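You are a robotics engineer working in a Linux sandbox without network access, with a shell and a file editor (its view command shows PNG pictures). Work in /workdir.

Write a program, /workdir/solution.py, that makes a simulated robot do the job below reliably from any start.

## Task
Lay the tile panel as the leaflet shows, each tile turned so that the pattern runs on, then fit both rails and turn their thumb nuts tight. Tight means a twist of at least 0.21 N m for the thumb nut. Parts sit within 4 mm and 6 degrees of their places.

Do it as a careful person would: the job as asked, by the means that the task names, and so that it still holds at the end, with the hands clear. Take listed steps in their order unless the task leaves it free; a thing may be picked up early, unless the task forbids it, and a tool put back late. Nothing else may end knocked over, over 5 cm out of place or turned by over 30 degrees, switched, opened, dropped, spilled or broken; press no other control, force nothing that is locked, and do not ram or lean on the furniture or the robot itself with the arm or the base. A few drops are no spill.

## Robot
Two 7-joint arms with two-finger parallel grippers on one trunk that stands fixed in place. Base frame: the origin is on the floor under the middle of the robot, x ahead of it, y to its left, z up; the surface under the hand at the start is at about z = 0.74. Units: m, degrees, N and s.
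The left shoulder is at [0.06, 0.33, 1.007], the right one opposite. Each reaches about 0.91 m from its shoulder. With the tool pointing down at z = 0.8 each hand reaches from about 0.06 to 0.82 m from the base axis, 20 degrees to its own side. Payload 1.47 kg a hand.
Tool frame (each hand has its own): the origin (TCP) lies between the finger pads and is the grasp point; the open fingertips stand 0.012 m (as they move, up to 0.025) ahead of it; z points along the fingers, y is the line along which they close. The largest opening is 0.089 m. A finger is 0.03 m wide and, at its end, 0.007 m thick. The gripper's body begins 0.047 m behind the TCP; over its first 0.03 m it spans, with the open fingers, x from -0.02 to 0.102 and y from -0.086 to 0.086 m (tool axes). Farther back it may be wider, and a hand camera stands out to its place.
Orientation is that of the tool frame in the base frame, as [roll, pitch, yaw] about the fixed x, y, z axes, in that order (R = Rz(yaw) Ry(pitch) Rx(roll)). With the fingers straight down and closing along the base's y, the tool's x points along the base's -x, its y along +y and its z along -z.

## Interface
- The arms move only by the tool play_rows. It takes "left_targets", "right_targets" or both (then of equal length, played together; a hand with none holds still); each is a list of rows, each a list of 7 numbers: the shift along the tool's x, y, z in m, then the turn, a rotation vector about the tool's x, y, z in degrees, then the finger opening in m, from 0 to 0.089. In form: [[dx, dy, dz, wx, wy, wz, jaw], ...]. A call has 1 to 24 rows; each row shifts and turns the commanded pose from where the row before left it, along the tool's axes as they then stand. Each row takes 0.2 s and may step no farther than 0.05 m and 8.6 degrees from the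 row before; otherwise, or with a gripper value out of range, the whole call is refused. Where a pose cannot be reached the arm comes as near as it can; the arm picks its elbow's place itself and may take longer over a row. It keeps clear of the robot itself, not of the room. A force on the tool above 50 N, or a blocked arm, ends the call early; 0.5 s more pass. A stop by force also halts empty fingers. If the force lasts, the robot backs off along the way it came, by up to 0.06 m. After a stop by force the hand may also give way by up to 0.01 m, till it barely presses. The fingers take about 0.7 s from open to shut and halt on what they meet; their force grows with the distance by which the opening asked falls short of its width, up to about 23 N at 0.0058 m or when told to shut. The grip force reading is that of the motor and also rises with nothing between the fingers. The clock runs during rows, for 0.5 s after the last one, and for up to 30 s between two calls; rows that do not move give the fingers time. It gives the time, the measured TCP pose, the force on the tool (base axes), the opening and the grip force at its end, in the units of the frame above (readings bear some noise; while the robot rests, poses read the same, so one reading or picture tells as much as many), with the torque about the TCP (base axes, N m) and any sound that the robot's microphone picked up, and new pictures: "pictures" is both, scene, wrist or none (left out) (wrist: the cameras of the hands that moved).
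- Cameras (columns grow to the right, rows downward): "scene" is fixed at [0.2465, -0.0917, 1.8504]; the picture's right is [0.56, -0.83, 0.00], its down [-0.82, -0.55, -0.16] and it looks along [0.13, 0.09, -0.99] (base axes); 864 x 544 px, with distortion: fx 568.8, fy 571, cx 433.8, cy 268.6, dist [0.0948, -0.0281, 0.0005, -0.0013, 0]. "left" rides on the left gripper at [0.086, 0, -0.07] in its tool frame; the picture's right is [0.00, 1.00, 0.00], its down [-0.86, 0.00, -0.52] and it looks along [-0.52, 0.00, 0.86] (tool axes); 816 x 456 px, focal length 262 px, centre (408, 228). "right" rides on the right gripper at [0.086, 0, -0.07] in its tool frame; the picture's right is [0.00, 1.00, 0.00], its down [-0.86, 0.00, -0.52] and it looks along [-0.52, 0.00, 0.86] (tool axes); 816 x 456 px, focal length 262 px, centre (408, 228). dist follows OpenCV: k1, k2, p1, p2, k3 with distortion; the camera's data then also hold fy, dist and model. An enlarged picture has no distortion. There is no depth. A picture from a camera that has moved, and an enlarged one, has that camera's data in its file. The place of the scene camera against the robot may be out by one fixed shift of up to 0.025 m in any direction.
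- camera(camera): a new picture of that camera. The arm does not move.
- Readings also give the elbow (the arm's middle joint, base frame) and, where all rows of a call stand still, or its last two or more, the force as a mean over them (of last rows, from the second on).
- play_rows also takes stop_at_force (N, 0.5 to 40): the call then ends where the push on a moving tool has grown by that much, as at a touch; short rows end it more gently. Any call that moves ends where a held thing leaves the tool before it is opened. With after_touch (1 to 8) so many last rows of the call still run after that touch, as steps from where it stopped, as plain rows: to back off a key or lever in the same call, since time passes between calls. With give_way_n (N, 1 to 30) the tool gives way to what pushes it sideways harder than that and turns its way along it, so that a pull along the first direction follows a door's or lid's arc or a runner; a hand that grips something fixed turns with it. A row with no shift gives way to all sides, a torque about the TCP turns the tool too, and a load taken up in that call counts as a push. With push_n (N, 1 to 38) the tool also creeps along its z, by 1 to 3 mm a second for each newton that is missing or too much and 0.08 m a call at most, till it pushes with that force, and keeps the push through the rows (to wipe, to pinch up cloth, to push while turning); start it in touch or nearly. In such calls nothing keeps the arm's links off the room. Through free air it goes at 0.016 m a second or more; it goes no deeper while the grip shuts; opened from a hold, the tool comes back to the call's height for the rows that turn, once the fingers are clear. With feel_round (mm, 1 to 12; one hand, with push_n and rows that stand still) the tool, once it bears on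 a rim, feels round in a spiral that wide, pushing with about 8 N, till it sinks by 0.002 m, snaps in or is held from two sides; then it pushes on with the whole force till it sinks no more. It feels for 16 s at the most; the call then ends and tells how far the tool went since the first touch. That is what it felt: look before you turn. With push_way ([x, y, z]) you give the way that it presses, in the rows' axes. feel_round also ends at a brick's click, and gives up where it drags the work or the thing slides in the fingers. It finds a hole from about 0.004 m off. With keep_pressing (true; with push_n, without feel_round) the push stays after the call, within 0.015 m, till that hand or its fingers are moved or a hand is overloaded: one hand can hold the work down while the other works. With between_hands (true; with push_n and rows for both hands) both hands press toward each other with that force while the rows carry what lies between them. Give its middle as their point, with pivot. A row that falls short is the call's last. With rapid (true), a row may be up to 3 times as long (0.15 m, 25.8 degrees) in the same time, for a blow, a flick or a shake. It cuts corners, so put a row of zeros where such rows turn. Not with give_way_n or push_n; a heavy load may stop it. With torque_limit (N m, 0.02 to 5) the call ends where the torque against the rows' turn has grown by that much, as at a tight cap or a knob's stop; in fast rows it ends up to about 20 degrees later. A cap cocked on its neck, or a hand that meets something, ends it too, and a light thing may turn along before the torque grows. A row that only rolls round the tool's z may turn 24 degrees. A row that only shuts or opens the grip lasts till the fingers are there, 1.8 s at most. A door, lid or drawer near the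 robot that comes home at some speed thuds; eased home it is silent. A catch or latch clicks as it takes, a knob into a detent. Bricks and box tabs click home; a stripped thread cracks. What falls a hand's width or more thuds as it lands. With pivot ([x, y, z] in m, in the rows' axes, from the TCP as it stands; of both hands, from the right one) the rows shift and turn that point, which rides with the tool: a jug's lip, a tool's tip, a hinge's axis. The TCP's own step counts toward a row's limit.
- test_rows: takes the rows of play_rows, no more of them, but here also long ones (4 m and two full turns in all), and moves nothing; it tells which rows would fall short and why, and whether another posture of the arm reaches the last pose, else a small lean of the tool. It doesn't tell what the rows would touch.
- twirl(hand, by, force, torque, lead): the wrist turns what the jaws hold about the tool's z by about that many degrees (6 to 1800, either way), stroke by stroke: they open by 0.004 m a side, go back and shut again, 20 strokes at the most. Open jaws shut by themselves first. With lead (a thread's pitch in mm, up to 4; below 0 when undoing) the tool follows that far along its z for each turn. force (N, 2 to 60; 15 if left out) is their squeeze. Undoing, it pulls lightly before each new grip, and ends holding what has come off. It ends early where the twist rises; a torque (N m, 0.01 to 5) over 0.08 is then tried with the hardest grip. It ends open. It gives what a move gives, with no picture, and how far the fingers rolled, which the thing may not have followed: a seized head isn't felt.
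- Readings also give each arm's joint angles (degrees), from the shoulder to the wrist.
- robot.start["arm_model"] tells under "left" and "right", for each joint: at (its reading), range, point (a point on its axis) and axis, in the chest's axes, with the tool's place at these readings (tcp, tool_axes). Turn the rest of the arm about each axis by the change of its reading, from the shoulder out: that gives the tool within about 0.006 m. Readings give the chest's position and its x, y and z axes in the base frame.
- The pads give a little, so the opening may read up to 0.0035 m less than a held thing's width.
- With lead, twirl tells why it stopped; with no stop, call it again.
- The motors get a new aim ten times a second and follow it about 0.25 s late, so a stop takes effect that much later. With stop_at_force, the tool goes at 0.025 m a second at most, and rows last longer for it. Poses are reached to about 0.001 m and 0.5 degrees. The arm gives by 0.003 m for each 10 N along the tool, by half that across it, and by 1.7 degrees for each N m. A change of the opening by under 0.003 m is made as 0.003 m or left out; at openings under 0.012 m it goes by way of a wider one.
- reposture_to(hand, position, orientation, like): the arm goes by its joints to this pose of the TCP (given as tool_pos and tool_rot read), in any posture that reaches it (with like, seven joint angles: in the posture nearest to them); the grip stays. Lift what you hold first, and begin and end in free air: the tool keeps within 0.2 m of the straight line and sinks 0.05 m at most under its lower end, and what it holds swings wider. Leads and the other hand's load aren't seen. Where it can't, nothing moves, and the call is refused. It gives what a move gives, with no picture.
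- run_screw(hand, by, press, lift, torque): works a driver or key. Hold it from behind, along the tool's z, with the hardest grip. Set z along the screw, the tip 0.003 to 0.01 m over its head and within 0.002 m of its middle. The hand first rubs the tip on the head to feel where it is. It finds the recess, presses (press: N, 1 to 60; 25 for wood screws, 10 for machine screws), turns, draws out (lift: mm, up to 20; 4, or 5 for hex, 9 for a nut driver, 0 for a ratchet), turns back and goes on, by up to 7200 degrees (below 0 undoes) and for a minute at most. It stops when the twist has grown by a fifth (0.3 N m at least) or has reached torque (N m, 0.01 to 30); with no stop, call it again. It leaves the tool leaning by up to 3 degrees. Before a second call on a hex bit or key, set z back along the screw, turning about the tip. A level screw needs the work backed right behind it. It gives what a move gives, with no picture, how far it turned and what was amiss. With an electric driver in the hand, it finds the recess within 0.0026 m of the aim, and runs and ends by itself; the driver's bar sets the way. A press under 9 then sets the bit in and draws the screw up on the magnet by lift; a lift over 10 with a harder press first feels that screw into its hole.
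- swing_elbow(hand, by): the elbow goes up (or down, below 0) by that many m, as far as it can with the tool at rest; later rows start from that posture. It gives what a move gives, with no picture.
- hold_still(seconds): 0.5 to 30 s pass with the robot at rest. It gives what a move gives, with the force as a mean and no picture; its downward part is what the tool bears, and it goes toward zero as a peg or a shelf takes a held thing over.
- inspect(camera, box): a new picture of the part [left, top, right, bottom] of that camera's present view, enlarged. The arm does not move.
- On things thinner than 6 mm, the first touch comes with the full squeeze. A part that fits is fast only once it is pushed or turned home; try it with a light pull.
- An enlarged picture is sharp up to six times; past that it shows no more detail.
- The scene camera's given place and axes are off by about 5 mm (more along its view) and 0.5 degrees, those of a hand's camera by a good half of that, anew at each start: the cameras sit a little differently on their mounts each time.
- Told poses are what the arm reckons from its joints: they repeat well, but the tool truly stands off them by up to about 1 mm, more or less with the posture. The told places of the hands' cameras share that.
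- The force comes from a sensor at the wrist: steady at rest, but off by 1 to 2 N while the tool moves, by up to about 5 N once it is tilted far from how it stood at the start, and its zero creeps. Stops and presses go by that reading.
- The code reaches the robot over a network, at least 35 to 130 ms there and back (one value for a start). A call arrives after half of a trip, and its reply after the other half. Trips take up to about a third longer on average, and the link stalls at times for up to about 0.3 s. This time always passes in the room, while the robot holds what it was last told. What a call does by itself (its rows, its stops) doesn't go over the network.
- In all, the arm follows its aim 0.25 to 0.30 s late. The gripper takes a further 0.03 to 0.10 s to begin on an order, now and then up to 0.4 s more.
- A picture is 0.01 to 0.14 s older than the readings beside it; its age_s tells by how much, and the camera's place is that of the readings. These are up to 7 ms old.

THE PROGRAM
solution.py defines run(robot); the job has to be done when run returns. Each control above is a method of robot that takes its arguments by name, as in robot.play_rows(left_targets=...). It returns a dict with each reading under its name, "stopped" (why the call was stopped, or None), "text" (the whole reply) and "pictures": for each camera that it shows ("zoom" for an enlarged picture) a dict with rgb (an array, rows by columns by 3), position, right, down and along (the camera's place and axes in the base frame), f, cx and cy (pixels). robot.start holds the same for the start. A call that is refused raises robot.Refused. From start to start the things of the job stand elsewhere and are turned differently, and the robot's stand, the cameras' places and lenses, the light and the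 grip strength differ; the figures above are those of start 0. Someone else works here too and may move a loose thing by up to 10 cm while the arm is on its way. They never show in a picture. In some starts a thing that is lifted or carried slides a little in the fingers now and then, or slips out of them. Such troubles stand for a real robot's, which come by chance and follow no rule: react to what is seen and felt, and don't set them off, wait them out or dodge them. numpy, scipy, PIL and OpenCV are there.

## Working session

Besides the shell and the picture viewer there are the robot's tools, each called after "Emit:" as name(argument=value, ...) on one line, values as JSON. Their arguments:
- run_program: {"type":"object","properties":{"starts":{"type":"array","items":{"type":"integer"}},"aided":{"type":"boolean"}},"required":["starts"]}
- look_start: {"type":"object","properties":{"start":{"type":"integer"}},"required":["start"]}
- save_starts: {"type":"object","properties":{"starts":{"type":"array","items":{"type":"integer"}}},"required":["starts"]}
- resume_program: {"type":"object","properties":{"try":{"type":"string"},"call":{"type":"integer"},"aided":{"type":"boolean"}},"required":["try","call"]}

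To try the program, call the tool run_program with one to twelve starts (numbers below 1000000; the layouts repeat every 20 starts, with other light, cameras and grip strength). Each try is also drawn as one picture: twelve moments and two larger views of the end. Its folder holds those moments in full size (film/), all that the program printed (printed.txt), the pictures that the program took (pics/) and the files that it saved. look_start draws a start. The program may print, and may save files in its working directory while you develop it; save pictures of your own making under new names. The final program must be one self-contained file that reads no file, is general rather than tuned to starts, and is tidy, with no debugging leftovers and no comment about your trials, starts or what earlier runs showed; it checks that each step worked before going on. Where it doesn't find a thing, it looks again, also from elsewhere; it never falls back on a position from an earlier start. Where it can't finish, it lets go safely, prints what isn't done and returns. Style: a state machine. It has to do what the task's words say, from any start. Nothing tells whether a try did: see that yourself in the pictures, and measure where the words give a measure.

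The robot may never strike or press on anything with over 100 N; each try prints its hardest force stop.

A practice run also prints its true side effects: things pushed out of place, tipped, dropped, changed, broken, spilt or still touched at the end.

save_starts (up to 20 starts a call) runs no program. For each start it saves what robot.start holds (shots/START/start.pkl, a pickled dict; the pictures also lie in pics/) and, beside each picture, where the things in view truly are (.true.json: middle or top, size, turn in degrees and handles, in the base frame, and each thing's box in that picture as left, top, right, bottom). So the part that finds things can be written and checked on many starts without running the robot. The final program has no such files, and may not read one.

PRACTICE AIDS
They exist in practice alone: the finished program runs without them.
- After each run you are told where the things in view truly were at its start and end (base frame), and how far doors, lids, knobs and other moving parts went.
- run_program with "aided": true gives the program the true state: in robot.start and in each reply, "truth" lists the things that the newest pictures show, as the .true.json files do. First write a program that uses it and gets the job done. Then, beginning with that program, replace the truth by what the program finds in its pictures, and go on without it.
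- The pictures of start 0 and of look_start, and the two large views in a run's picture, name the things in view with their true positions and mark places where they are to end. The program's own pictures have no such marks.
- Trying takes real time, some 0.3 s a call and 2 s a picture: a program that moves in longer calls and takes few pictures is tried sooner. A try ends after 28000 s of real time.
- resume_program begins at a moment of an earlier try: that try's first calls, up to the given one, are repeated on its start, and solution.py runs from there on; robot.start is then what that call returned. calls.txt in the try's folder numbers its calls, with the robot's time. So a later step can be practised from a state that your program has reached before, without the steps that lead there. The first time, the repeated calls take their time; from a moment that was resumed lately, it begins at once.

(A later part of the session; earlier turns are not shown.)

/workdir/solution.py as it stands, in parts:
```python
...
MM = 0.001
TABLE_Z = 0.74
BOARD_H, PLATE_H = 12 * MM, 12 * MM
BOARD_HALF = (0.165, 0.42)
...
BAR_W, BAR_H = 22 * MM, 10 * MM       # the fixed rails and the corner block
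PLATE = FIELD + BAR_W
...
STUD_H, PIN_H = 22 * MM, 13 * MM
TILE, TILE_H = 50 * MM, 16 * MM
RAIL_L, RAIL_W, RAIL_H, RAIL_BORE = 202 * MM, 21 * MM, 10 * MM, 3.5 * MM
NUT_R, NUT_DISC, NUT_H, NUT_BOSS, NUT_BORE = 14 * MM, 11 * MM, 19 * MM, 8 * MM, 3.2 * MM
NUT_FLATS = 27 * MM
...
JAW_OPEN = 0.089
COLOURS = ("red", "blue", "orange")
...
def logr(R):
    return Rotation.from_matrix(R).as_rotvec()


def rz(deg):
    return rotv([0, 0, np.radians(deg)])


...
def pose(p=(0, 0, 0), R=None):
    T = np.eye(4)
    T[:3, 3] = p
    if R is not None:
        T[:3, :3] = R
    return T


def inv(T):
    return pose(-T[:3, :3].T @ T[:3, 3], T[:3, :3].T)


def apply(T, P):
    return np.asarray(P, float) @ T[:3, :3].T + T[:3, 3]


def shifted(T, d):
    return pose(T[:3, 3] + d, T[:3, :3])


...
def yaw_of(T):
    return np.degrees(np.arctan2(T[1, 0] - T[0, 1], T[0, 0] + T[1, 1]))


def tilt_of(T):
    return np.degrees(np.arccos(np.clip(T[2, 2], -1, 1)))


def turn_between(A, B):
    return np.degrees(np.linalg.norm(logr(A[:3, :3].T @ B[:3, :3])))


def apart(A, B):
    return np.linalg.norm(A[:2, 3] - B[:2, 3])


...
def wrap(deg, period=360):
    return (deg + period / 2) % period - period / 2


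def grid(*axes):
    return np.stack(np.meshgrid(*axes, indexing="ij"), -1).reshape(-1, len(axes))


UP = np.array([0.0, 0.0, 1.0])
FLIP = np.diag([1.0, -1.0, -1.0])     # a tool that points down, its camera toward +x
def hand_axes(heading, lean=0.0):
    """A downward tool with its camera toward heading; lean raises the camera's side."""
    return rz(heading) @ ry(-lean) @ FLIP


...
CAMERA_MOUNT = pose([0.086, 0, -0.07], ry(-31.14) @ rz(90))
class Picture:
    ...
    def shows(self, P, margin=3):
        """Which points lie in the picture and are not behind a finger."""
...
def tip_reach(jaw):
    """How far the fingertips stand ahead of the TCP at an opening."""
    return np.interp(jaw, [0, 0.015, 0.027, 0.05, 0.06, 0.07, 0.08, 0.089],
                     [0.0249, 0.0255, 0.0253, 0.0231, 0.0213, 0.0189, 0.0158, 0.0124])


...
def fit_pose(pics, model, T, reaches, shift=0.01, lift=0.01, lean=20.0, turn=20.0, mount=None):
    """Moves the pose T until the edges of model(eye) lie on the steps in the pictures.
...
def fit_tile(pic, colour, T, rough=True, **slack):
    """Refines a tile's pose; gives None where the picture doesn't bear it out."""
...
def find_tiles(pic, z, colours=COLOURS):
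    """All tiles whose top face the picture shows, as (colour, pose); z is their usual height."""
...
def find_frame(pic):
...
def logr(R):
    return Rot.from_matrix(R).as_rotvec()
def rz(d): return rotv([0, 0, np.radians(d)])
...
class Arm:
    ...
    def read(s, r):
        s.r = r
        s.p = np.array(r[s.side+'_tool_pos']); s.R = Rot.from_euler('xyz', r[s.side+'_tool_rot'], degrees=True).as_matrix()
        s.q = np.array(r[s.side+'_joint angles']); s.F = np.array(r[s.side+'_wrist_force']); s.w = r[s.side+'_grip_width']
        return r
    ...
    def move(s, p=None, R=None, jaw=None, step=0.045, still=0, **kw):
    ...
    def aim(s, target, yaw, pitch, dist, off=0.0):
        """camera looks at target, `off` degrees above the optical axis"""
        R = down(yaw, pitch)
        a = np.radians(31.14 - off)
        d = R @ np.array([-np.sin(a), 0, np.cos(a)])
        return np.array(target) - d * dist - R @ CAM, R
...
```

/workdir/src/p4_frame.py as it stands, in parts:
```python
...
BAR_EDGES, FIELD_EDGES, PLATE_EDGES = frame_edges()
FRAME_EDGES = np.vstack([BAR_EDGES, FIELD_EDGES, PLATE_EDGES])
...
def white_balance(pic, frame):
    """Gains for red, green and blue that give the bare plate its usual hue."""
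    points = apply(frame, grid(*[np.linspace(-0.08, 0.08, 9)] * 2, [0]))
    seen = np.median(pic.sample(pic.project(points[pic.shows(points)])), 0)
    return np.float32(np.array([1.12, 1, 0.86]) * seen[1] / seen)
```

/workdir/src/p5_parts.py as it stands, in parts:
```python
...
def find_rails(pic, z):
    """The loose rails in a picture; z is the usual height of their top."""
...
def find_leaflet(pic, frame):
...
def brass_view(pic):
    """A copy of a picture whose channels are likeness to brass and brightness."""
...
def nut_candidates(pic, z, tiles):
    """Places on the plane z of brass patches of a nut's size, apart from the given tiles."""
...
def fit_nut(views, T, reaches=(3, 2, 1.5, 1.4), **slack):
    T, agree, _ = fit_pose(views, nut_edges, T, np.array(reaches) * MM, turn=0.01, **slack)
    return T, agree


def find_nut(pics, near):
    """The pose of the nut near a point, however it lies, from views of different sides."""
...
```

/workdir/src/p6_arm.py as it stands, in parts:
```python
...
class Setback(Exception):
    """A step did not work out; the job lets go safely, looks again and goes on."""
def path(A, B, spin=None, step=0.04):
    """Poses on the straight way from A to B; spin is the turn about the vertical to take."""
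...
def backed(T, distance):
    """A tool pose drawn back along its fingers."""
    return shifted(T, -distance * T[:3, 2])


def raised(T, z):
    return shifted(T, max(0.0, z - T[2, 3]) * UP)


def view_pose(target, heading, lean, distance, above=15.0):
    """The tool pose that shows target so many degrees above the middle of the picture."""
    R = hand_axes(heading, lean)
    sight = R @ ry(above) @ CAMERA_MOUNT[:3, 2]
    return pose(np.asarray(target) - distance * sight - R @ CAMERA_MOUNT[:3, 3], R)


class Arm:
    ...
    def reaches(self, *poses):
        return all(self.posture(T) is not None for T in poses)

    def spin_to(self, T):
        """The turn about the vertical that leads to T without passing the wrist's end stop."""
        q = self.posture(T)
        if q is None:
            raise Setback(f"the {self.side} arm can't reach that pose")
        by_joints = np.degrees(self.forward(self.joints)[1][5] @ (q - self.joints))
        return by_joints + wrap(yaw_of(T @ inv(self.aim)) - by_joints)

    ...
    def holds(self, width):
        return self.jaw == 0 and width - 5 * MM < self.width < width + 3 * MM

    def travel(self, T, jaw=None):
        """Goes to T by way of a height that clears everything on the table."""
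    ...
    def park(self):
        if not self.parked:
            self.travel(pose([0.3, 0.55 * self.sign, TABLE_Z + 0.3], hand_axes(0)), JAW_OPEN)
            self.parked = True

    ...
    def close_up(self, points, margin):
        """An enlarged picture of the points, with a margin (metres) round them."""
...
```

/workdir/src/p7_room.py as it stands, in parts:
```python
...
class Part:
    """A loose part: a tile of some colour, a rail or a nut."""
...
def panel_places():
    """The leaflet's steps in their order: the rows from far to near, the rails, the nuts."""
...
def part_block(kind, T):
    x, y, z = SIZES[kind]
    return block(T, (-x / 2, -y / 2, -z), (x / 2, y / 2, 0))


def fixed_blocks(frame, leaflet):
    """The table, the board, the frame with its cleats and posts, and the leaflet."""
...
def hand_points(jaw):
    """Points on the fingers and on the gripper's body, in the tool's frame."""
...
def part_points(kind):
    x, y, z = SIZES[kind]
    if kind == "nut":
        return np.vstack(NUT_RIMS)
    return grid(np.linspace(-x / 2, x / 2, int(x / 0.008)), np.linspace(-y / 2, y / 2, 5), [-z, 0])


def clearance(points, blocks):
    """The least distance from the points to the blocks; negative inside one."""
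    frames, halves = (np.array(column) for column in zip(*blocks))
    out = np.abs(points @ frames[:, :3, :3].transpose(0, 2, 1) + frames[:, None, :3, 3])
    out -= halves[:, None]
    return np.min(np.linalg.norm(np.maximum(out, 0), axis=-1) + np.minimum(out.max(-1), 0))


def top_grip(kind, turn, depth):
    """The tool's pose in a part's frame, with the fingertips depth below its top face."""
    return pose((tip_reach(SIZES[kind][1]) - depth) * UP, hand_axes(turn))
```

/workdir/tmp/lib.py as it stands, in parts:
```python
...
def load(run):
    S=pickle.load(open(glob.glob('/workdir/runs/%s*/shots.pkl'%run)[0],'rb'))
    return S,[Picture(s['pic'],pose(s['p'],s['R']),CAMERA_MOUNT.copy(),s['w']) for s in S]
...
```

```bash
cd /workdir && cat > src/p8_plan.py <<'E'


# ---------------------------------------------------------------- what is known, and what to take

GAP = 13 * MM                         # room for a finger beside a tile that is being laid
CARRY_Z = TABLE_Z + 0.06              # height of a carried part's underside
GRIP_DEPTHS = {"tile": (12, 10, 8, 6), "rail": (4.5,), "nut": (9, 7, 5.5)}
NUT_TILT = 20.0                       # a nut that leans more is stood up before it is fitted


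@dataclass(eq=False)
class Plan:
    """How a part is taken and where it goes: to its place, or else to a spot aside."""
    arm: Arm
    part: Part
    grip: np.ndarray                  # the tool's pose in the part's frame
    opening: float
    goal: np.ndarray                  # the part's pose at the end of the carry
    cost: float
    place: Place = None
    gap: int = None

    @property
    def take(self):
        return self.part.pose @ self.grip

    @property
    def put(self):
        return self.goal @ self.grip

    @property
    def hover(self):
        return raised(backed(self.take, 0.045), TABLE_Z + 0.085)


class Bench:
    """The parts and places as they were last seen."""

    def __init__(self):
        self.places, self.loose, self.leaflet = panel_places(), [], None
        self.mishaps = []             # tool poses at which a grip went wrong

    def blocks(self, arm, without=None):
        return (fixed_blocks(arm.frame, self.leaflet)
                + [part_block(p.kind, p.pose) for p in self.loose if p is not without]
                + [part_block(p.kind, arm.frame @ p.seen) for p in self.places
                   if p.seen is not None])

    def is_placed(self, arm, T):
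        return any(p.seen is not None and np.linalg.norm((arm.frame @ p.seen - T)[:3, 3]) < 8 * MM
                   for p in self.places)

    def update(self, arm, pic, kinds, found):
        """Puts the parts found in a picture in the stead of those that it ought to show."""
        def in_view(part):
            x, y, _ = SIZES[part.kind]
            return pic.shows(apply(part.pose, grid([-x / 2, x / 2], [-y / 2, y / 2], [0]))).all()

        def same(a, b):
            return a.kind == b.kind and apart(a.pose, b.pose) < 0.025

        found = [p for p in found if not self.is_placed(arm, p.pose)]
        found = [p for p in found if in_view(p) or not any(same(p, q) for q in self.loose)]
        self.loose = [p for p in self.loose if p.kind not in kinds or not (
            any(same(p, q) for q in found) or in_view(p) and apart(p.pose, pic.camera) < 0.3)]
        self.loose += found

    def see_tiles(self, arm, pic):
        tiles = find_tiles(pic, arm.frame[2, 3] - PLATE_H + TILE_H)
        self.update(arm, pic, COLOURS, [Part(*tile) for tile in tiles])
        return [T for _, T in tiles]

    def see_all(self, arm, pic):
        board = arm.frame[2, 3] - PLATE_H
        tiles = self.see_tiles(arm, pic)
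        self.update(arm, pic, ["rail"], [Part("rail", T) for T in find_rails(pic, board + RAIL_H)])
        others = [part_block(p.kind, p.pose) for p in self.loose if p.kind != "nut"]
        others += [part_block(p.kind, arm.frame @ p.seen) for p in self.places
                   if p.seen is not None]
        nuts = [p for p in nut_candidates(pic, board + NUT_H / 2, tiles)
                if not others or clearance(p[None], others) > 4 * MM]
        self.update(arm, pic, ["nut"], [Part("nut", pose(p + NUT_H / 2 * UP)) for p in nuts])

    def room_for(self, arm, part, grip, depth_weight=0.0):
        """The opening that leaves the hand most room at a grip, and that room."""
        width, blocks, T = SIZES[part.kind][1], self.blocks(arm, part), part.pose @ grip
        shut = clearance(apply(T, hand_points(width)), blocks)
        rooms = [(min(shut, side - MM, clearance(apply(T, hand_points(width + 2 * side)), blocks)),
                  side) for side in (8 * MM, 5.5 * MM, 3.5 * MM)]
        room, side = max(rooms, key=lambda r: (min(r[0], 3.5 * MM), r[1]))
        return width + 2 * side, room

    def top_grips(self, arm, part):
        """Grips from above as (turn, grip, opening, cost), at the best depth for each turn."""
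        family = "tile" if part.kind in COLOURS else part.kind
        depths = np.array(GRIP_DEPTHS[family]) * MM
        for turn in np.arange(0, 360, {"tile": 90, "rail": 180, "nut": 30}[family]):
            options = []
            for depth in depths:
                grip = top_grip(part.kind, turn, depth)
                opening, room = self.room_for(arm, part, grip)
                cost = (depths[0] - depth) / MM / 2 + max(0, 3 - room / MM) ** 2
                if room > -MM:
                    options.append((turn, grip, opening, cost))
                if room > 3 * MM:
                    break
            if options:
                yield min(options, key=lambda option: option[-1])

    def strain(self, arm, T):
        """A cost for a tool pose that is far out, close to the trunk or has failed before."""
        out = np.linalg.norm(T[:2, 3] - arm.points[0][:2])
        nose = apply(T, [0.1, 0, -0.07])[0]
        failed = sum(apart(T, U) < 0.02 and turn_between(T, U) < 40 for U in self.mishaps)
        return 10 * out + 100 * max(0, out - 0.62) + 100 * max(0, 0.22 - nose) + 6 * failed

    def plans_to_fit(self, arm, part, place):
        """Ways to take a part and bring it straight to its place."""
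        for turn, grip, opening, cost in self.top_grips(arm, part):
            if part.kind in COLOURS:
                gap = int(abs((place.pose @ grip)[1, 1]) > 0.7)
                goals = [shifted(place.pose, -GAP * np.eye(3)[gap])] if gap in place.gaps else []
            else:
                gap, goals = None, [place.pose @ pose(R=rz(k)) for k in (0, 180)]
            for goal in goals:
                plan = Plan(arm, part, grip, opening, arm.frame @ goal, cost, place, gap)
                plan.cost += self.strain(arm, plan.take) + 1.5 * self.strain(arm, plan.put)
                yield plan

    def free_spot(self, arm, part, near):
        """A flat spot on the board, close to near, with room for a part and the fingers."""
        half = np.array(SIZES[part.kind][:2]) / 2 if part.kind == "rail" else np.full(2, 0.03)
        spots = grid(np.arange(-0.12, 0.121, 0.02), np.arange(-0.38, 0.381, 0.02), [-PLATE_H])
        spots = apply(arm.frame, spots[np.all(np.abs(spots[:, :2]) + half + 0.01 < BOARD_HALF, 1)])
        patch = grid(*[np.linspace(-h, h, 1 + int(h / 0.008)) for h in half], [0])
        blocks = self.blocks(arm, part)[2:]
        rooms = np.array([clearance(p + patch + 2 * MM * UP, blocks) for p in spots])
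        costs = np.linalg.norm((spots - near)[:, :2], axis=1) - 30 * np.minimum(rooms, 0.03)
        return spots[np.argmin(costs)]

    def plans_to_set_aside(self, arm, part, near):
        """Ways to put a part flat on the board, where it can be taken as it is needed."""
        spot = self.free_spot(arm, part, near) + SIZES[part.kind][2] * UP
        for turn, grip, opening, cost in self.top_grips(arm, part):
            for yaw in (0, 180) if part.kind == "rail" else (0, 90, 180, 270):
                plan = Plan(arm, part, grip, opening, pose(spot, rz(yaw)), cost)
                plan.cost += self.strain(arm, plan.take) + self.strain(arm, plan.put)
                yield plan

    def plans_to_stand_up(self, arm, part):
        """Ways to take a fallen nut by its flats and put it down nearer to upright."""
        tilt, axis = tilt_of(part.pose), part.pose[:3, 2]
        spot = self.free_spot(arm, part, apply(arm.frame, [0, 0.3 * arm.sign, 0]))
        blocks, hand = self.blocks(arm, part), hand_points(NUT_FLATS + 0.01)
        middle = apply(part.pose, [0, 0, -NUT_DISC / 2])
        bearing = np.degrees(np.arctan2(axis[1], axis[0]))
        for way in (1, -1):
            for bearing in np.arange(0, 360, 30) if tilt > 170 else [bearing]:
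                heading = bearing + (0 if way > 0 else 180)
                for back, reach, over in itertools.product(
                        np.arange(-10, 26 if way > 0 else 56, 5), (5 * MM, 7 * MM, 9 * MM),
                        np.arange(10, 56 if way > 0 else 26, 5)):
                    R = hand_axes(heading, -way * back)
                    take = pose(middle + R @ [4 * MM, 0, reach - tip_reach(NUT_FLATS)], R)
                    grip = inv(part.pose) @ take
                    left = tilt - back - over
                    if left < 0 or back + over < min(tilt - 10, 45):
                        continue
                    if clearance(apply(take, hand), blocks) < MM:
                        continue
                    for end in (0, 90 * arm.sign, -90 * arm.sign):
                        goal = pose(R=hand_axes(end, way * over)) @ inv(grip)
                        points = apply(goal, part_points("nut"))
                        goal = shifted(goal, spot - [*points.mean(0)[:2], points[:, 2].min()])
                        plan = Plan(arm, part, grip, NUT_FLATS + 0.012, goal, left - reach / MM)
                        if clearance(apply(plan.put, hand), blocks) > 0:
                            plan.cost += self.strain(arm, take) + self.strain(arm, plan.put)
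                            yield plan


def best_plan(plans):
    """The cheapest plan whose poses its arm can reach."""
    for plan in sorted(plans, key=lambda plan: plan.cost):
        if plan.arm.reaches(plan.take, raised(plan.hover, TRAVEL_Z), plan.put,
                            raised(plan.put, TRAVEL_Z)):
            return plan
    return None
E
cat > src/p9_job.py <<'E'


# ---------------------------------------------------------------- the state machine

class Job:
    """Each state is a method that does one step, checks it and returns the next state."""

    def __init__(self, robot):
        self.robot, self.bench = robot, Bench()
        self.arms = [Arm(robot, "left"), Arm(robot, "right")]
        self.arm, self.plan = self.arms[0], None
        self.setbacks, self.searches = 0, 0

    def run(self):
        state = self.calibrate
        while state is not None:
            try:
                state = state()
            except (Setback, self.robot.Refused) as trouble:
                print(f"Setback in {state.__name__}: {trouble}")
                self.setbacks += 1
                state = self.recover if state != self.finish and self.setbacks < 80 else None
        undone = [place.name for place in self.bench.places if not place.done]
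        print("Not done: " + "; ".join(undone) if undone else "The panel is laid and fastened.")

    def use(self, arm):
        for other in self.arms:
            if other is not arm:
                other.park()
        self.arm = arm
        return arm

    def view(self, arm, target, headings, lean=16, distance=0.42, box=WIDE_BOX):
        """A picture of target from the first of the headings that the arm reaches, or None."""
        for share, heading in itertools.product((1, 0.85, 0.7), headings):
            T = view_pose(target, heading, lean, share * distance)
            if arm.reaches(T, raised(T, TRAVEL_Z)):
                self.use(arm).travel(T, JAW_OPEN)
                return arm.picture(box)
        return None

    # ---- finding things

    def calibrate(self):
        """Each arm finds the frame, feels its height and fits its camera's seat to it."""
        for arm in self.arms:
            if arm.frame is not None:
                continue
            for x, y in ((0.48, 0.04), (0.4, 0.2), (0.56, -0.12), (0.4, -0.12), (0.56, 0.2)):
                pic = self.view(arm, [x, y * arm.sign + 0.02, TABLE_Z], [0])
                frame = None if pic is None else find_frame(pic)
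                if frame is not None:
                    break
            else:
                print("The tile frame was not found.")
                return self.finish
            arm.gain, pics = white_balance(pic, frame), [pic]
            for heading, x, y, distance in ((0, 0, 0.1, 0.3), (90, 0, 0.04, 0.3),
                                            (180, 0, 0.04, 0.3), (-90, 0, 0.04, 0.3),
                                            (-90, 0.03, -0.04, 0.2), (0, -0.06, 0.03, 0.2),
                                            (90, -0.03, 0.04, 0.2)):
                pics.append(self.view(arm, apply(frame, [x, y * arm.sign, 0]), [heading * arm.sign],
                                      12 if distance > 0.25 else 0, distance, [60, 0, 756, 389]))
            pics = [pic for pic in pics if pic is not None]
            above = pose(frame[:3, 3] + (tip_reach(0) + 0.03) * UP, hand_axes(0))
            arm.travel(above, 0)
            if not arm.feel(shifted(above, -0.05 * UP), step=2.5 * MM):
                raise Setback("the fingers did not meet the plate")
            frame[2, 3] = arm.tool[2, 3] - tip_reach(0)
            arm.move(above)
            frame, agree, seat = fit_pose(
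                pics, lambda eye: FRAME_EDGES, frame, np.array([10, 7, 5, 3, 2, 1.2, 0.8]) * MM,
                lift=0.01 * MM, lean=0.02, mount=(5 * MM, 1.0))
            if agree < 0.6:
                raise Setback("the views of the frame don't agree")
            arm.frame, arm.mount = pose(frame[:3, 3], rz(yaw_of(frame))), seat
            if self.bench.leaflet is None:
                pic = self.view(arm, apply(frame, [0.2, 0, 0]), [0], 45, 0.42, None)
                self.bench.leaflet = None if pic is None else find_leaflet(pic, arm.frame)
        return self.survey

    def survey(self):
        for arm in sorted(self.arms, key=lambda arm: arm is not self.arm):
            pic = self.view(arm, apply(arm.frame, [0, 0.34 * arm.sign, 0]), [90 * arm.sign, 0])
            if pic is not None:
                self.bench.see_all(arm, pic)
        return self.choose

    def search(self):
        """Looks from further places for a part that is missing or can't be taken."""
        spots = [(x, y * side) for y in (0.15, 0.38, 0.58) for x in (-0.1, 0.13) for side in (1, -1)]
        if self.searches >= 2 * len(spots):
            return self.finish
        x, y = spots[self.searches % len(spots)]
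        arm = self.arms[int(y < 0)]
        headings = [0, 90 * arm.sign][::1 if self.searches < len(spots) else -1]
        self.searches += 1
        pic = self.view(arm, apply(arm.frame, [x, y, 0]), headings, distance=0.33)
        if pic is not None:
            self.bench.see_all(arm, pic)
        return self.choose

    def inspect(self, arm):
        """Looks down on the frame and notes what lies in each place."""
        pic = self.view(arm, apply(arm.frame, [0, 0.01 * arm.sign, 0]), [0], 16, 0.3)
        if pic is None:
            raise Setback("the frame can't be seen from above")
        railed = any(p.kind == "rail" and p.tries for p in self.bench.places)
        edges = BAR_EDGES if railed else np.vstack([BAR_EDGES, PLATE_EDGES])
        frame, agree, _ = fit_pose([pic], lambda eye: edges, arm.frame,
                                   np.array([4, 2.5, 1.5, 1]) * MM, lift=0.3 * MM, lean=0.05)
        if agree < 0.5:
            frame = arm.frame
        for place in self.bench.places:
            if place.tries == 0 or place.kind == "nut":
                continue
            T = frame @ (place.pose if place.seen is None else place.seen)
            if place.kind == "rail":
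                T = fit_rail([pic], T, (4, 2.5, 1.5, 1), lean=(0.5, 5.0))
            else:
                T = fit_tile(pic, place.kind, T, lift=1.5 * MM, lean=3.0)
            place.seen = None if T is None else inv(frame) @ T
            if T is not None and not self.lies_within(place, 0.016, 12, 4):
                place.seen = None
            place.done = place.done and place.seen is not None and self.lies_within(
                place, 3.3 * MM, 4.5, 3)
        self.bench.see_all(arm, pic)

    @staticmethod
    def lies_within(place, distance, turn, tilt):
        D = inv(place.pose) @ place.seen
        return (apart(place.pose, place.seen) < distance and abs(D[2, 3]) < 3 * MM
                and abs(wrap(yaw_of(D), 180 if place.kind == "rail" else 360)) < turn
                and tilt_of(D) < tilt)

    # ---- taking a part

    def next_place(self):
        return next((place for place in self.bench.places if not place.done), None)

    def plan_for(self, place, parts, arms):
        bench = self.bench
        fallen = [p for p in parts if p.kind == "nut" and tilt_of(p.pose) > NUT_TILT]
        plan = best_plan(plan for arm in arms for part in parts
                         if part.kind == place.kind and part not in fallen
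                         for plan in bench.plans_to_fit(arm, part, place))
        return plan or best_plan(
            plan for arm in arms for part in parts for plan in (
                bench.plans_to_stand_up(arm, part) if part in fallen else bench.plans_to_set_aside(
                    arm, part, apply(arm.frame, [-0.05, 0.2 * arm.sign, 0]))))

    def choose(self):
        place, self.plan = self.next_place(), None
        if place is None or place.tries > 8:
            return self.finish
        if place.seen is not None:
            return self.adjust_tile if place.kind in COLOURS else self.press_rail
        arm = self.arm
        parts = [p for p in self.bench.loose
                 if np.abs(apply(inv(arm.frame), p.pose[:3, 3])[:2]).max() < PLATE + 0.01]
        parts = parts or [p for p in self.bench.loose if p.kind == place.kind]
        self.plan = self.plan_for(place, parts, self.arms)
        if self.plan is None:
            return self.search
        unsure = self.plan.part.kind == "nut" and not self.plan.part.examined
        return self.examine_nut if unsure else self.approach

    def examine_nut(self):
        """Looks at a nut from two sides to tell how it lies."""
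        arm, part, pics = self.use(self.plan.arm), self.plan.part, []
        near = apply(part.pose, NUT_MIDDLE)
        for heading in np.array([0, 90, -90, 180, 45, -45]) * arm.sign:
            T = view_pose(near, heading, 0, 0.2, -16)
            if len(pics) < 2 and arm.reaches(T, raised(T, TRAVEL_Z)):
                arm.travel(T, JAW_OPEN)
                pics.append(arm.close_up(near, 0.035))
        T = find_nut(pics, near) if len(pics) == 2 else None
        if T is None:
            self.bench.loose.remove(part)
            raise Setback("no nut is where one seemed to be")
        part.pose, part.examined = T, True
        return self.choose

    def approach(self):
        """Hovers over the part and looks again, since it may have been moved."""
        plan = self.plan
        arm, part = self.use(plan.arm), plan.part
        arm.travel(plan.hover, plan.opening if part.kind != "rail" else 0.06)
        for _ in range(3):
            if part.kind in COLOURS:
                self.bench.see_tiles(arm, arm.close_up(part.pose[:3, 3], 0.085))
                near = [p for p in self.bench.loose
                        if p.kind == part.kind and apart(p.pose, part.pose) < 0.03]
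                T = near[0].pose if near else None
                part = near[0] if near else part
            elif part.kind == "rail":
                pic = arm.close_up(apply(part.pose, grid([-0.1, 0.1], [0], [0])), 0.02)
                T = fit_rail([pic], part.pose, lean=(2.0, 4.0))
            else:
                view = brass_view(arm.close_up(part.pose[:3, 3], 0.03))
                T, agree = fit_nut([view], part.pose, lift=0.5 * MM, lean=2.0)
                T = T if agree > 0.6 else None
            if T is None:
                raise Setback(f"the {part.kind} part is no longer where it was")
            moved = np.linalg.norm((T - plan.part.pose)[:3, 3]) + turn_between(T, plan.part.pose) * MM
            part.pose = T
            if moved < 8 * MM:
                plan.part = part
                if part.kind in COLOURS:
                    plan.opening, room = self.bench.room_for(arm, part, plan.grip)
                    if room < -MM:
                        return self.choose
                return self.grasp
            return self.choose

    def grasp(self):
        plan, arm = self.plan, self.arm
        self.bench.mishaps.append(plan.take)
        arm.move(backed(plan.take, 0.022), jaw=plan.opening)
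        if arm.feel(plan.take) and np.linalg.norm((arm.tool - plan.take)[:3, 3]) > 2 * MM:
            raise Setback("a finger came down on something")
        arm.grip(0)
        if not arm.holds(SIZES[plan.part.kind][1]):
            raise Setback(f"the fingers shut at {arm.width / MM:.1f} mm")
        self.bench.mishaps.pop()
        self.bench.loose.remove(plan.part)
        return self.carry

    def carry(self):
        """Carries the part low, but clear of everything, to above its goal."""
        plan, arm = self.plan, self.arm
        points = apply(inv(plan.grip), part_points(plan.part.kind))
        points = np.vstack([points, hand_points(arm.width)])
        blocks = self.bench.blocks(arm)
        for height in CARRY_Z + np.array([0, 0.015, 0.04, 0.08, 0.14]):
            start, end = (shifted(T, (height - apply(T, points)[:, 2].min()) * UP)
                          for T in (arm.aim, plan.put))
            spin = arm.spin_to(end)
            if min(clearance(apply(T, points), blocks)
                   for T in path(start, end, spin, 0.02)) > 6 * MM:
                break
        arm.move(start, step=0.015)
        arm.move(end, spin=spin, step=0.03)
        if not arm.holds(SIZES[plan.part.kind][1]):
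            raise Setback("the part slipped out of the fingers")
        if plan.place is None:
            return self.set_aside
        return {"rail": self.fit_rail, "nut": self.start_nut}.get(plan.part.kind, self.lay_tile)

    def measure_grip(self):
        """Sees how the part now sits in the fingers."""
        plan, arm = self.plan, self.arm
        T = arm.tool @ inv(plan.grip)
        if plan.part.kind == "rail":
            pic = arm.close_up(apply(T, grid([-0.1, 0.1], [0], [0])), 0.015)
            T = fit_rail([pic], T, (4, 2.5, 1.5, 1, 0.6), lean=(0.3, 5.0))
        elif plan.part.kind == "nut":
            T, agree = fit_nut([brass_view(arm.close_up(T[:3, 3], 0.025))], T,
                               (3, 2, 1.2, 0.8), lean=5.0, lift=2 * MM)
            T = T if agree > 0.5 else None
        else:
            T = fit_tile(arm.close_up(T[:3, 3], 0.045), plan.part.kind, T)
        if T is None:
            raise Setback("the part doesn't sit in the fingers as it should")
        plan.grip = inv(T) @ arm.tool

    def let_go(self, side=3 * MM):
        arm = self.arm
        arm.grip(SIZES[self.plan.part.kind][1] + 2 * side)
        arm.move(backed(arm.aim, 0.03))

    def set_aside(self):
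        plan, arm = self.plan, self.arm
        arm.move(shifted(plan.put, 0.012 * UP), step=0.02)
        arm.feel(shifted(plan.put, -3 * MM * UP))
        arm.grip(SIZES[plan.part.kind][1] + 0.012)
        arm.move(shifted(backed(arm.aim, 0.02), 0.03 * UP), step=0.015)
        self.bench.loose.append(Part(plan.part.kind, plan.goal))
        pic = self.view(arm, plan.goal[:3, 3], [0, 90 * arm.sign], distance=0.3)
        if pic is not None:
            self.bench.see_all(arm, pic)
        return self.choose

    # ---- tiles

    def lay_tile(self):
        """Sets the tile down a finger's room short of its place and pushes it home."""
        plan, arm, place = self.plan, self.arm, self.plan.place
        self.measure_grip()
        if tilt_of(plan.put @ pose(R=FLIP)) > 10:
            raise Setback("the tile has tipped in the fingers")
        toward = arm.frame[:3, 1 - plan.gap]
        last = place is self.bench.places[15]
        put = shifted(plan.put, -0.6 * MM * toward) if last else plan.put
        height = (BAR_H + 1.5 * MM if last else 3 * MM) * UP
        aside = shifted(put, height - 4 * MM * toward)
        arm.move(pose([*aside[:2, 3], arm.aim[2, 3]], aside[:3, :3]),
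                 shifted(aside, (TILE_H + 4 * MM) * UP - height), step=0.02)
        if arm.feel(aside):
            raise Setback("the tile came down on something")
        if arm.feel(shifted(put, height), step=2 * MM):
            arm.move(shifted(arm.aim, -0.5 * MM * toward))
        arm.feel(shifted(arm.aim, -height - MM * UP), step=2.5 * MM)
        if arm.tool[2, 3] - put[2, 3] > 2.5 * MM:
            raise Setback("the tile does not reach the plate")
        place.tries, place.pushes = place.tries + 1, 0
        place.seen = inv(arm.frame) @ plan.goal
        self.let_go()
        self.push_tile(place, plan.gap)
        place.seen = place.pose
        return self.check_tile

    def push_tile(self, place, axis):
        """Pushes a tile along one of the panel's axes with the back of the shut fingers."""
        arm, reach = self.arm, TILE / 2 + 7 * MM
        along, across = np.eye(3)[axis], np.eye(3)[1 - axis]
        blocks, options = self.bench.blocks(arm), []
        for side, heading in itertools.product((0, -5, 5, -10, 10), (0, 180)):
            end = pose(place.pose[:3, 3] - reach * along + side * MM * across
                       + (tip_reach(0) - 11 * MM) * UP, hand_axes(heading + 90 * (1 - axis)))
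            corners = apply(place.seen, grid([-TILE / 2, TILE / 2], [-TILE / 2, TILE / 2], [0]))
            start = shifted(end, (corners[:, axis].min() - 10.5 * MM - end[axis, 3]) * along)
            start, end = arm.frame @ start, arm.frame @ end
            if clearance(apply(start, hand_points(0)), blocks) > MM and arm.reaches(start, end):
                options.append((abs(side) + abs(arm.spin_to(start)) / 10, start, end))
        if not options:
            return
        _, start, end = min(options, key=lambda option: option[0])
        above = shifted(start, 0.03 * UP)
        if arm.aim[2, 3] > TRAVEL_Z:
            arm.travel(above, 0)
        else:
            arm.move(above, jaw=0, spin=arm.spin_to(above))
            arm.grip(0)
        arm.move(shifted(start, 0.016 * UP))
        if arm.feel(start):
            raise Setback("the fingers came down on something beside the tile")
        arm.feel(end, step=3 * MM)
        clear = shifted(arm.aim, -3 * MM * arm.frame[:3, axis])
        arm.move(clear, shifted(clear, 0.04 * UP))

    def check_tile(self):
        self.inspect(self.arm)
        return self.choose

    def adjust_tile(self):
        """Accepts a tile that lies well; pushes one that lies short or askew."""
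        place = self.next_place()
        corners = apply(place.seen, grid([-TILE / 2, TILE / 2], [-TILE / 2, TILE / 2], [0]))
        short = place.pose[:2, 3] - TILE / 2 - corners[:, :2].min(0)
        if short.max() < 1.3 * MM or place.pushes >= 3 and self.lies_within(place, 3 * MM, 4, 3):
            place.done, self.searches = True, 0
            return self.choose
        place.pushes += 1
        if place.pushes > 5:
            self.bench.loose.append(Part(place.kind, self.arm.frame @ place.seen))
            place.seen = None
            return self.choose
        self.push_tile(place, int(np.argmax(short)))
        place.seen = place.pose
        return self.check_tile

    # ---- rails

    def fit_rail(self):
        plan, arm, place = self.plan, self.arm, self.plan.place
        self.measure_grip()
        over = shifted(plan.put, (STUD_H + 4 * MM) * UP)
        arm.move(pose([*over[:2, 3], arm.aim[2, 3]], over[:3, :3]), over)
        lowest = apply(plan.put, hand_points(RAIL_W))[:, 2].min() - arm.frame[2, 3]
        down = shifted(plan.put, (TILE_H + 0.7 * MM - lowest) * UP)
        if arm.feel(down, 3.0, 2 * MM) and arm.tool[2, 3] - down[2, 3] > 1.5 * MM:
            raise Setback("the rail doesn't go over its posts")
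        place.tries += 1
        place.seen = inv(arm.frame) @ plan.goal
        self.let_go()
        return self.press_rail

    def press_rail(self):
        """Presses the rail down on both sides of the stud, which also tells its height."""
        arm, place = self.arm, self.next_place()
        heights = []
        for along in (0.05, -0.05):
            tops = [arm.frame @ place.pose @ pose([along, 0, tip_reach(0)], hand_axes(heading))
                    for heading in (0, 180)]
            top = min((T for T in tops if arm.reaches(T)), key=lambda T: abs(arm.spin_to(T)))
            above = shifted(top, 0.03 * UP)
            arm.move(above, jaw=0, spin=arm.spin_to(above))
            arm.grip(0)
            arm.feel(shifted(top, -3 * MM * UP), 6.0)
            heights.append(arm.tool[2, 3] - top[2, 3])
            arm.move(above)
        self.inspect(arm)
        if max(heights) < 1.5 * MM and place.seen is not None and self.lies_within(
                place, 2.5 * MM, 2, 3):
            place.done, self.searches = True, 0
            return self.choose
        place.seen = None
        raise Setback("the rail does not lie flat on its posts")

    # ---- nuts

    def start_nut(self):
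        return self.finish

    # ---- setbacks and the end

    def recover(self):
        """Puts down what the hand may hold, then looks at everything again."""
        arm, plan = self.arm, self.plan
        arm.aim = arm.tool
        held = plan is not None and plan.part not in self.bench.loose
        if held and arm.jaw == 0 and arm.width > 0.012:
            arm.move(raised(arm.aim, CARRY_Z + 0.04), step=0.015)
            spot = self.bench.free_spot(arm, plan.part, apply(arm.frame, [0, 0.2 * arm.sign, 0]))
            heading = 0 if plan.part.kind == "rail" else 90 * arm.sign
            above = pose([*spot[:2], arm.aim[2, 3]], hand_axes(heading))
            arm.move(above, spin=arm.spin_to(above), step=0.03)
            arm.feel(pose(spot + 0.02 * UP, above[:3, :3]))
        self.plan = None
        if arm.jaw == 0 and arm.width > 5 * MM:
            arm.grip(min(JAW_OPEN, arm.width + 0.012))
        arm.move(raised(backed(arm.aim, 0.02), TRAVEL_Z), step=0.02)
        if any(other.frame is None for other in self.arms):
            return self.calibrate
        self.inspect(arm)
        return self.survey if self.setbacks < 60 else self.finish

    def finish(self):
        for arm in sorted(self.arms, key=lambda arm: arm is not self.arm):
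            arm.park()
        return None


def run(robot):
    Job(robot).run()
E
cat > src/dev.py <<'E'


# ================================================================ development hooks
import pickle, time, traceback, functools
np.set_printoptions(precision=1, suppress=True, linewidth=170)
LOG = open('log.txt', 'w')
_print = print
CLOCK = [0.0]
def log(*a):
    LOG.write('%6.1f ' % CLOCK[0] + ' '.join(str(x) for x in a) + '\n'); LOG.flush()
def print(*a):
    log('!!', *a); _print('%.0f' % CLOCK[0], *[str(x)[:150] for x in a])
def fmt(T):
    return 'None' if T is None else '(%.1f %.1f %.1f y%.1f t%.1f)' % (*(T[:3, 3] * 1e3), yaw_of(T), tilt_of(T))
def fmt6(D):
    return '(%.2f %.2f %.2f | %.2f %.2f %.2f)' % (*(D[:3, 3] * 1e3), *np.degrees(logr(D[:3, :3])))
TRUTH = [None]; META = []
class Spy:
    def __init__(s, robot): s.r = robot; s.n = 0
    def __getattr__(s, name):
        v = getattr(s.r, name)
        if name in ('start', 'Refused') or not callable(v): return v
        def call(**k):
            s.n += 1
            r = v(**k)
            CLOCK[0] = r.get('time', CLOCK[0])
            if r.get('truth'): TRUTH[0] = r['truth']
            if r.get('stopped'): log('   #%d stopped:' % s.n, r['stopped'][:160])
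            t = r.get('text', '')
            for line in t.split('\n'):
                if any(w in line.lower() for w in ('sound', 'heard', 'thud', 'click', 'crack')) and not line.lower().strip().endswith('none'): log('   #%d SOUND' % s.n, line[:200])
            if name in ('twirl',) or 'push_n' in k: log('   #%d' % s.n, name, {a: b for a, b in k.items() if 'targets' not in a}, ' / '.join(l for l in t.split('\n') if not any(w in l for w in ('joint', 'elbow', 'chest')))[:900])
            return r
        return call
def _state(name):
    f = getattr(Job, name)
    @functools.wraps(f)
    def g(self, *a):
        if name != 'choose': log('#%d' % self.robot.n, name, self.arm.side)
        r = f(self, *a)
        h = HOOKS.get(name)
        if h: h(self, *a)
        return r
    setattr(Job, name, g)
def truth_near(T, name=''):
    c = [t for t in TRUTH[0] or [] if name in t['name']]
    if not c: return ''
    k = [x for x in ('top', 'middle') if x in c[0]][0]
    t = min(c, key=lambda t: np.linalg.norm(np.array(t.get('top', t.get('middle')))[:2] - T[:2, 3]))
    return 'truth-est %s' % np.round((np.array(t.get('top', t.get('middle'))) - T[:3, 3]) * 1e3, 1)
def h_cal(j):
    for a in j.arms:
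        if a.frame is not None: log('  frame', a.side, fmt(a.frame), 'mount', fmt6(pose(a.mount[:3, 3] - CAMERA_MOUNT[:3, 3], a.mount[:3, :3] @ CAMERA_MOUNT[:3, :3].T)), a.gain)
    log('  leaflet', fmt(j.bench.leaflet))
def h_survey(j):
    log('  loose', ' '.join('%s%s' % (p.kind[:3], tuple(int(v) for v in p.pose[:2, 3] * 1e3)) for p in j.bench.loose))
def h_choose(j):
    p = j.plan
    if p: log('plan', p.arm.side, p.part.kind, fmt(p.part.pose), '->', p.place.name if p.place else 'aside ' + fmt(p.goal), 'grip', fmt(p.grip @ pose(R=FLIP)), 'open %.0f cost %.1f' % (p.opening * 1e3, p.cost), 'gap', p.gap)
def h_approach(j):
    log('  seen', fmt(j.plan.part.pose), truth_near(j.plan.part.pose), 'open %.0f' % (j.plan.opening * 1e3)); j.g0 = j.plan.grip
def h_grip(j):
    log('  in hand', fmt6(inv(j.plan.grip) @ j.g0 if 0 else pose(inv(j.plan.grip)[:3, 3] - inv(j.g0)[:3, 3], inv(j.plan.grip)[:3, :3] @ j.g0[:3, :3])), 'w %.1f' % (j.arm.width * 1e3), truth_near(j.arm.tool @ inv(j.plan.grip)))
def h_inspect(j, arm):
    log('  panel', ' '.join(('%d:%.1f,%.1f,%.1f' % (i, *((p.seen - p.pose)[:2, 3] * 1e3), wrap(yaw_of(p.seen) - yaw_of(p.pose), 180)) if p.seen is not None else '%d:None' % i) for i, p in enumerate(j.bench.places) if p.tries and (not p.done or i == 15 or i % 4 == 3 and not j.bench.places[i + 1].tries or p.kind == 'rail' or j.bench.places[15].tries and not j.bench.places[15].done)), 'loose', len(j.bench.loose))
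HOOKS = dict(calibrate=h_cal, survey=h_survey, search=h_survey, choose=h_choose, approach=h_approach, measure_grip=h_grip, inspect=h_inspect)
for _n in [n for n, f in vars(Job).items() if callable(f) and not n.startswith('_') and n not in ('run', 'use', 'view', 'lies_within', 'next_place', 'plan_for') and not isinstance(f, staticmethod)]: _state(_n)
_feel = Arm.feel
def feel(self, T, *a, **k):
    r = _feel(self, T, *a, **k)
    log('   feel', 'HIT' if r else 'ok', 'off', (self.tool[:3, 3] - T[:3, 3]) * 1e3, 'F', self.force)
    return r
Arm.feel = feel
_picture = Arm.picture
def picture(self, box=None):
    p = _picture(self, box)
    META.append(dict(n=self.robot.n, tool=p.tool, mount=p.mount, jaw=p.jaw, gain=self.gain, frame=self.frame, side=self.side, truth=TRUTH[0], f=p.f, c=p.centre))
    pickle.dump(META, open('meta.pkl', 'wb'))
    return p
Arm.picture = picture
def run(robot):
    t0 = time.time()
    try:
        j = Job(Spy(robot)); j.run()
    except Exception:
        print(traceback.format_exc()[-140:]); log(traceback.format_exc())
    log('real %.0f cpu %.0f' % (time.time() - t0, time.process_time()))
E
cat > build.sh <<'E'
#!/bin/sh
cd /workdir
if [ "$1" = final ]; then cat src/p[1-9]*.py > solution.py; else cat src/p[1-9]*.py src/dev.py > solution.py; fi
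python -c "exec(open('/workdir/solution.py').read().replace(\"open('log.txt', 'w')\",\"open('/dev/null','w')\"))" && wc -l solution.py
E
chmod +x build.sh; ./build.sh
```

```text
1688 solution.py
```

Emit:
run_program(starts=[0], aided=true)

```text
start 0: the program ran to its end; ended at 123 s after 82 calls; force stops 0; side effects: none; picture: runs/010_start0/film.png
truly, at the start (base frame, m): little red tile middle [0.491, 0.3, 0.76], turned -70.0 degrees; little blue tile middle [0.618, 0.442, 0.755], turned -122.0 degrees; little blue tile middle [0.414, 0.176, 0.76], turned 161.0 degrees; little red tile middle [0.407, -0.204, 0.76], turned 1.0 degrees; little blue tile middle [0.406, -0.283, 0.76], turned -92.0 degrees; little orange tile middle [0.406, -0.371, 0.76], turned -91.0 degrees; little orange tile middle [0.488, 0.195, 0.76], turned -92.0 degrees; little blue tile middle [0.488, -0.283, 0.76], turned 88.0 degrees; little blue tile middle [0.57, 0.195, 0.76], turned -3.0 degrees; little orange tile middle [0.506, -0.382, 0.76], turned -179.0 degrees; little orange tile middle [0.562, -0.207, 0.76], turned 126.0 degrees; little blue tile middle [0.498, 0.444, 0.755], turned 114.0 degrees; little red tile middle [0.385, 0.296, 0.76], turned 11.0 degrees; little blue tile middle [0.569, 0.273, 0.76], turned -8.0 degrees; little blue tile middle [0.488, -0.195, 0.76], turned -90.0 degrees; little red tile middle [0.438, -0.442, 0.754], turned -93.0 degrees
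truly, at the end (base frame, m): little red tile middle [0.491, 0.3, 0.76], turned -70.0 degrees; little blue tile middle [0.618, 0.442, 0.755], turned -122.0 degrees; little blue tile middle [0.414, 0.176, 0.76], turned 161.0 degrees; little red tile middle [0.407, -0.204, 0.76], turned 1.0 degrees; little blue tile middle [0.406, -0.283, 0.76], turned -92.0 degrees; little orange tile middle [0.406, -0.371, 0.76], turned -91.0 degrees; little orange tile middle [0.488, 0.195, 0.76], turned -92.0 degrees; little blue tile middle [0.488, -0.283, 0.76], turned 88.0 degrees; little blue tile middle [0.57, 0.195, 0.76], turned -3.0 degrees; little orange tile middle [0.506, -0.382, 0.76], turned -179.0 degrees; little orange tile middle [0.562, -0.207, 0.76], turned 126.0 degrees; little blue tile middle [0.498, 0.444, 0.755], turned 114.0 degrees; little red tile middle [0.385, 0.296, 0.76], turned 11.0 degrees; little blue tile middle [0.569, 0.273, 0.76], turned -8.0 degrees; little blue tile middle [0.488, -0.195, 0.76], turned -90.0 degrees; little red tile middle [0.438, -0.442, 0.754], turned -93.0 degrees
123 = [x for x in ('top', 'middle') if x in c[0]][0]
        ~~~~~~~~~~~~~~~~~~~~~~~~~~~~~~~~~~~~~~~~~~~^^^
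IndexError: list index out of range
```

```bash
cd /workdir && head -30 runs/010_start0/log.txt | cut -c1-260; python -c "
import pickle
M=pickle.load(open('runs/010_start0/meta.pkl','rb')); print(M[-1]['truth'][0]); print([m['n'] for m in M])"; ls runs/010_start0/pics | grep png | tr '\n' ' '; tail -5 runs/010_start0/calls.txt | cut -c1-200; wc -l src/*
```

```text
   0.0 #0 calibrate left
  46.8    #32 stopped: stopped in row 16 (left hand): the force on the tool changed by as much as was asked; the commanded pose now lies on the row's line, as far along as the tool go
  46.8    feel HIT off [ 0.3  0.1 17.4] F [0.  0.  0.7]
  99.7    #69 stopped: stopped in row 17 (right hand): the force on the tool changed by as much as was asked; the commanded pose now lies on the row's line, as far along as the tool g
  99.7    feel HIT off [-0.2  0.3 15.2] F [-0.1  0.2  0.7]
 100.7   frame left (528.4 -0.9 763.8 y-0.1 t0.0) mount (1.38 -1.88 2.95 | -0.25 -0.13 -0.18) [1. 1. 1.]
 100.7   frame right (528.9 0.3 763.7 y-0.1 t0.0) mount (-1.95 2.49 4.21 | 0.00 0.10 0.05) [1. 1. 1.]
 100.7   leaflet (723.2 -51.7 739.8 y-4.0 t0.0)
 100.7 #70 survey right
 115.5   loose red(407, -203) red(438, -443) blu(489, -283) blu(488, -196) blu(409, -284) ora(506, -381) ora(406, -370) ora(562, -206) rai(652, -274) nut(572, -432) red(386, 295) red(492, 299) blu(569, 199) blu(618, 442) blu(418, 180) blu(499, 444) blu(569, 27
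 115.5 plan left red (386.6 295.9 769.0 y100.5 t0.4) -> the red tile in row 1, column 1 grip (0.0 0.0 11.1 y90.0 t0.0) open 66 cost 12.1 gap 0
 115.5 #79 approach left
 123.4 !! = [x for x in ('top', 'middle') if x in c[0]][0]
        ~~~~~~~~~~~~~~~~~~~~~~~~~~~~~~~~~~~~~~~~~~~^^^
IndexError: list index out of range

 123.4 Traceback (most recent call last):
  File "solution.py", line 1685, in run
    j = Job(Spy(robot)); j.run()
                         ~~~~~^^
  File "solution.py", line 1183, in run
    state = state()
  File "solution.py", line 1643, in g
    if h: h(self, *a)
          ~^^^^^^^^^^
  File "solution.py", line 1662, in h_approach
    log('  seen', fmt(j.plan.part.pose), truth_near(j.plan.part.pose), 'open %.0f' % (j.plan.opening * 1e3)); j.g0 = j.plan.grip
                                         ~~~~~~~~~~^^^^^^^^^^^^^^^^^^
  File "solution.py", line 1649, in truth_near
    k = [x for x in ('top', 'middle') if x in c[0]][0]
{'name': 'little red tile', 'centre': [0.491, 0.3, 0.76], 'size': [0.05, 0.05, 0.016], 'yaw': -70.0, 'tilt': 0, 'foot_top_z': [0.752, 0.768]}
[5, 8, 11, 14, 17, 20, 24, 28, 37, 42, 45, 48, 51, 54, 57, 61, 65, 74, 79, 82]
000_left.png 000_right.png 000_scene.png 006_zoom.png 009_zoom.png 013_zoom.png 017_zoom.png 020_zoom.png 024_zoom.png 029_zoom.png 033_zoom.png 045_left.png 051_zoom.png 054_zoom.png 058_zoom.png 062_zoom.png 065_zoom.png 069_zoom.png 074_zoom.png 078_zoom.png 090_zoom.png 096_zoom.png 100_zoom.png 78 115.5 s play_rows
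79 115.6 s inspect
80 122.2 s reposture_to
81 123.4 s play_rows
82 123.5 s inspect
   87 src/dev.py
  112 src/p1_geom.py
  220 src/p2_fit.py
  104 src/p3_tile.py
   51 src/p4_frame.py
  195 src/p5_parts.py
  187 src/p6_arm.py
  109 src/p7_room.py
  187 src/p8_plan.py
  436 src/p9_job.py
 1688 total
```

```bash
cd /workdir && python - <<'E'
p='src/dev.py'; s=open(p).read()
i=s.index("def truth_near"); j=s.index("def h_cal")
s=s[:i]+'''def truth_near(T, h=0.016):
    c = [t for t in TRUTH[0] or [] if 'centre' in t]
    if not c: return ''
    m = apply(T, [0, 0, -h / 2])
    t = min(c, key=lambda t: np.linalg.norm(np.array(t['centre']) - m))
    return 'truth-est %s' % np.round((np.array(t['centre']) - m) * 1e3, 1)
'''+s[j:]
s=s.replace("truth_near(j.plan.part.pose)","truth_near(j.plan.part.pose, SIZES[j.plan.part.kind][2])").replace("truth_near(j.arm.tool @ inv(j.plan.grip))","truth_near(j.arm.tool @ inv(j.plan.grip), SIZES[j.plan.part.kind][2])")
s=s.replace("if r.get('stopped'): log(","if r.get('stopped') and 'as much as was asked' not in r['stopped']: log(")
open(p,'w').write(s)
E
./build.sh
```

```text
1688 solution.py
```

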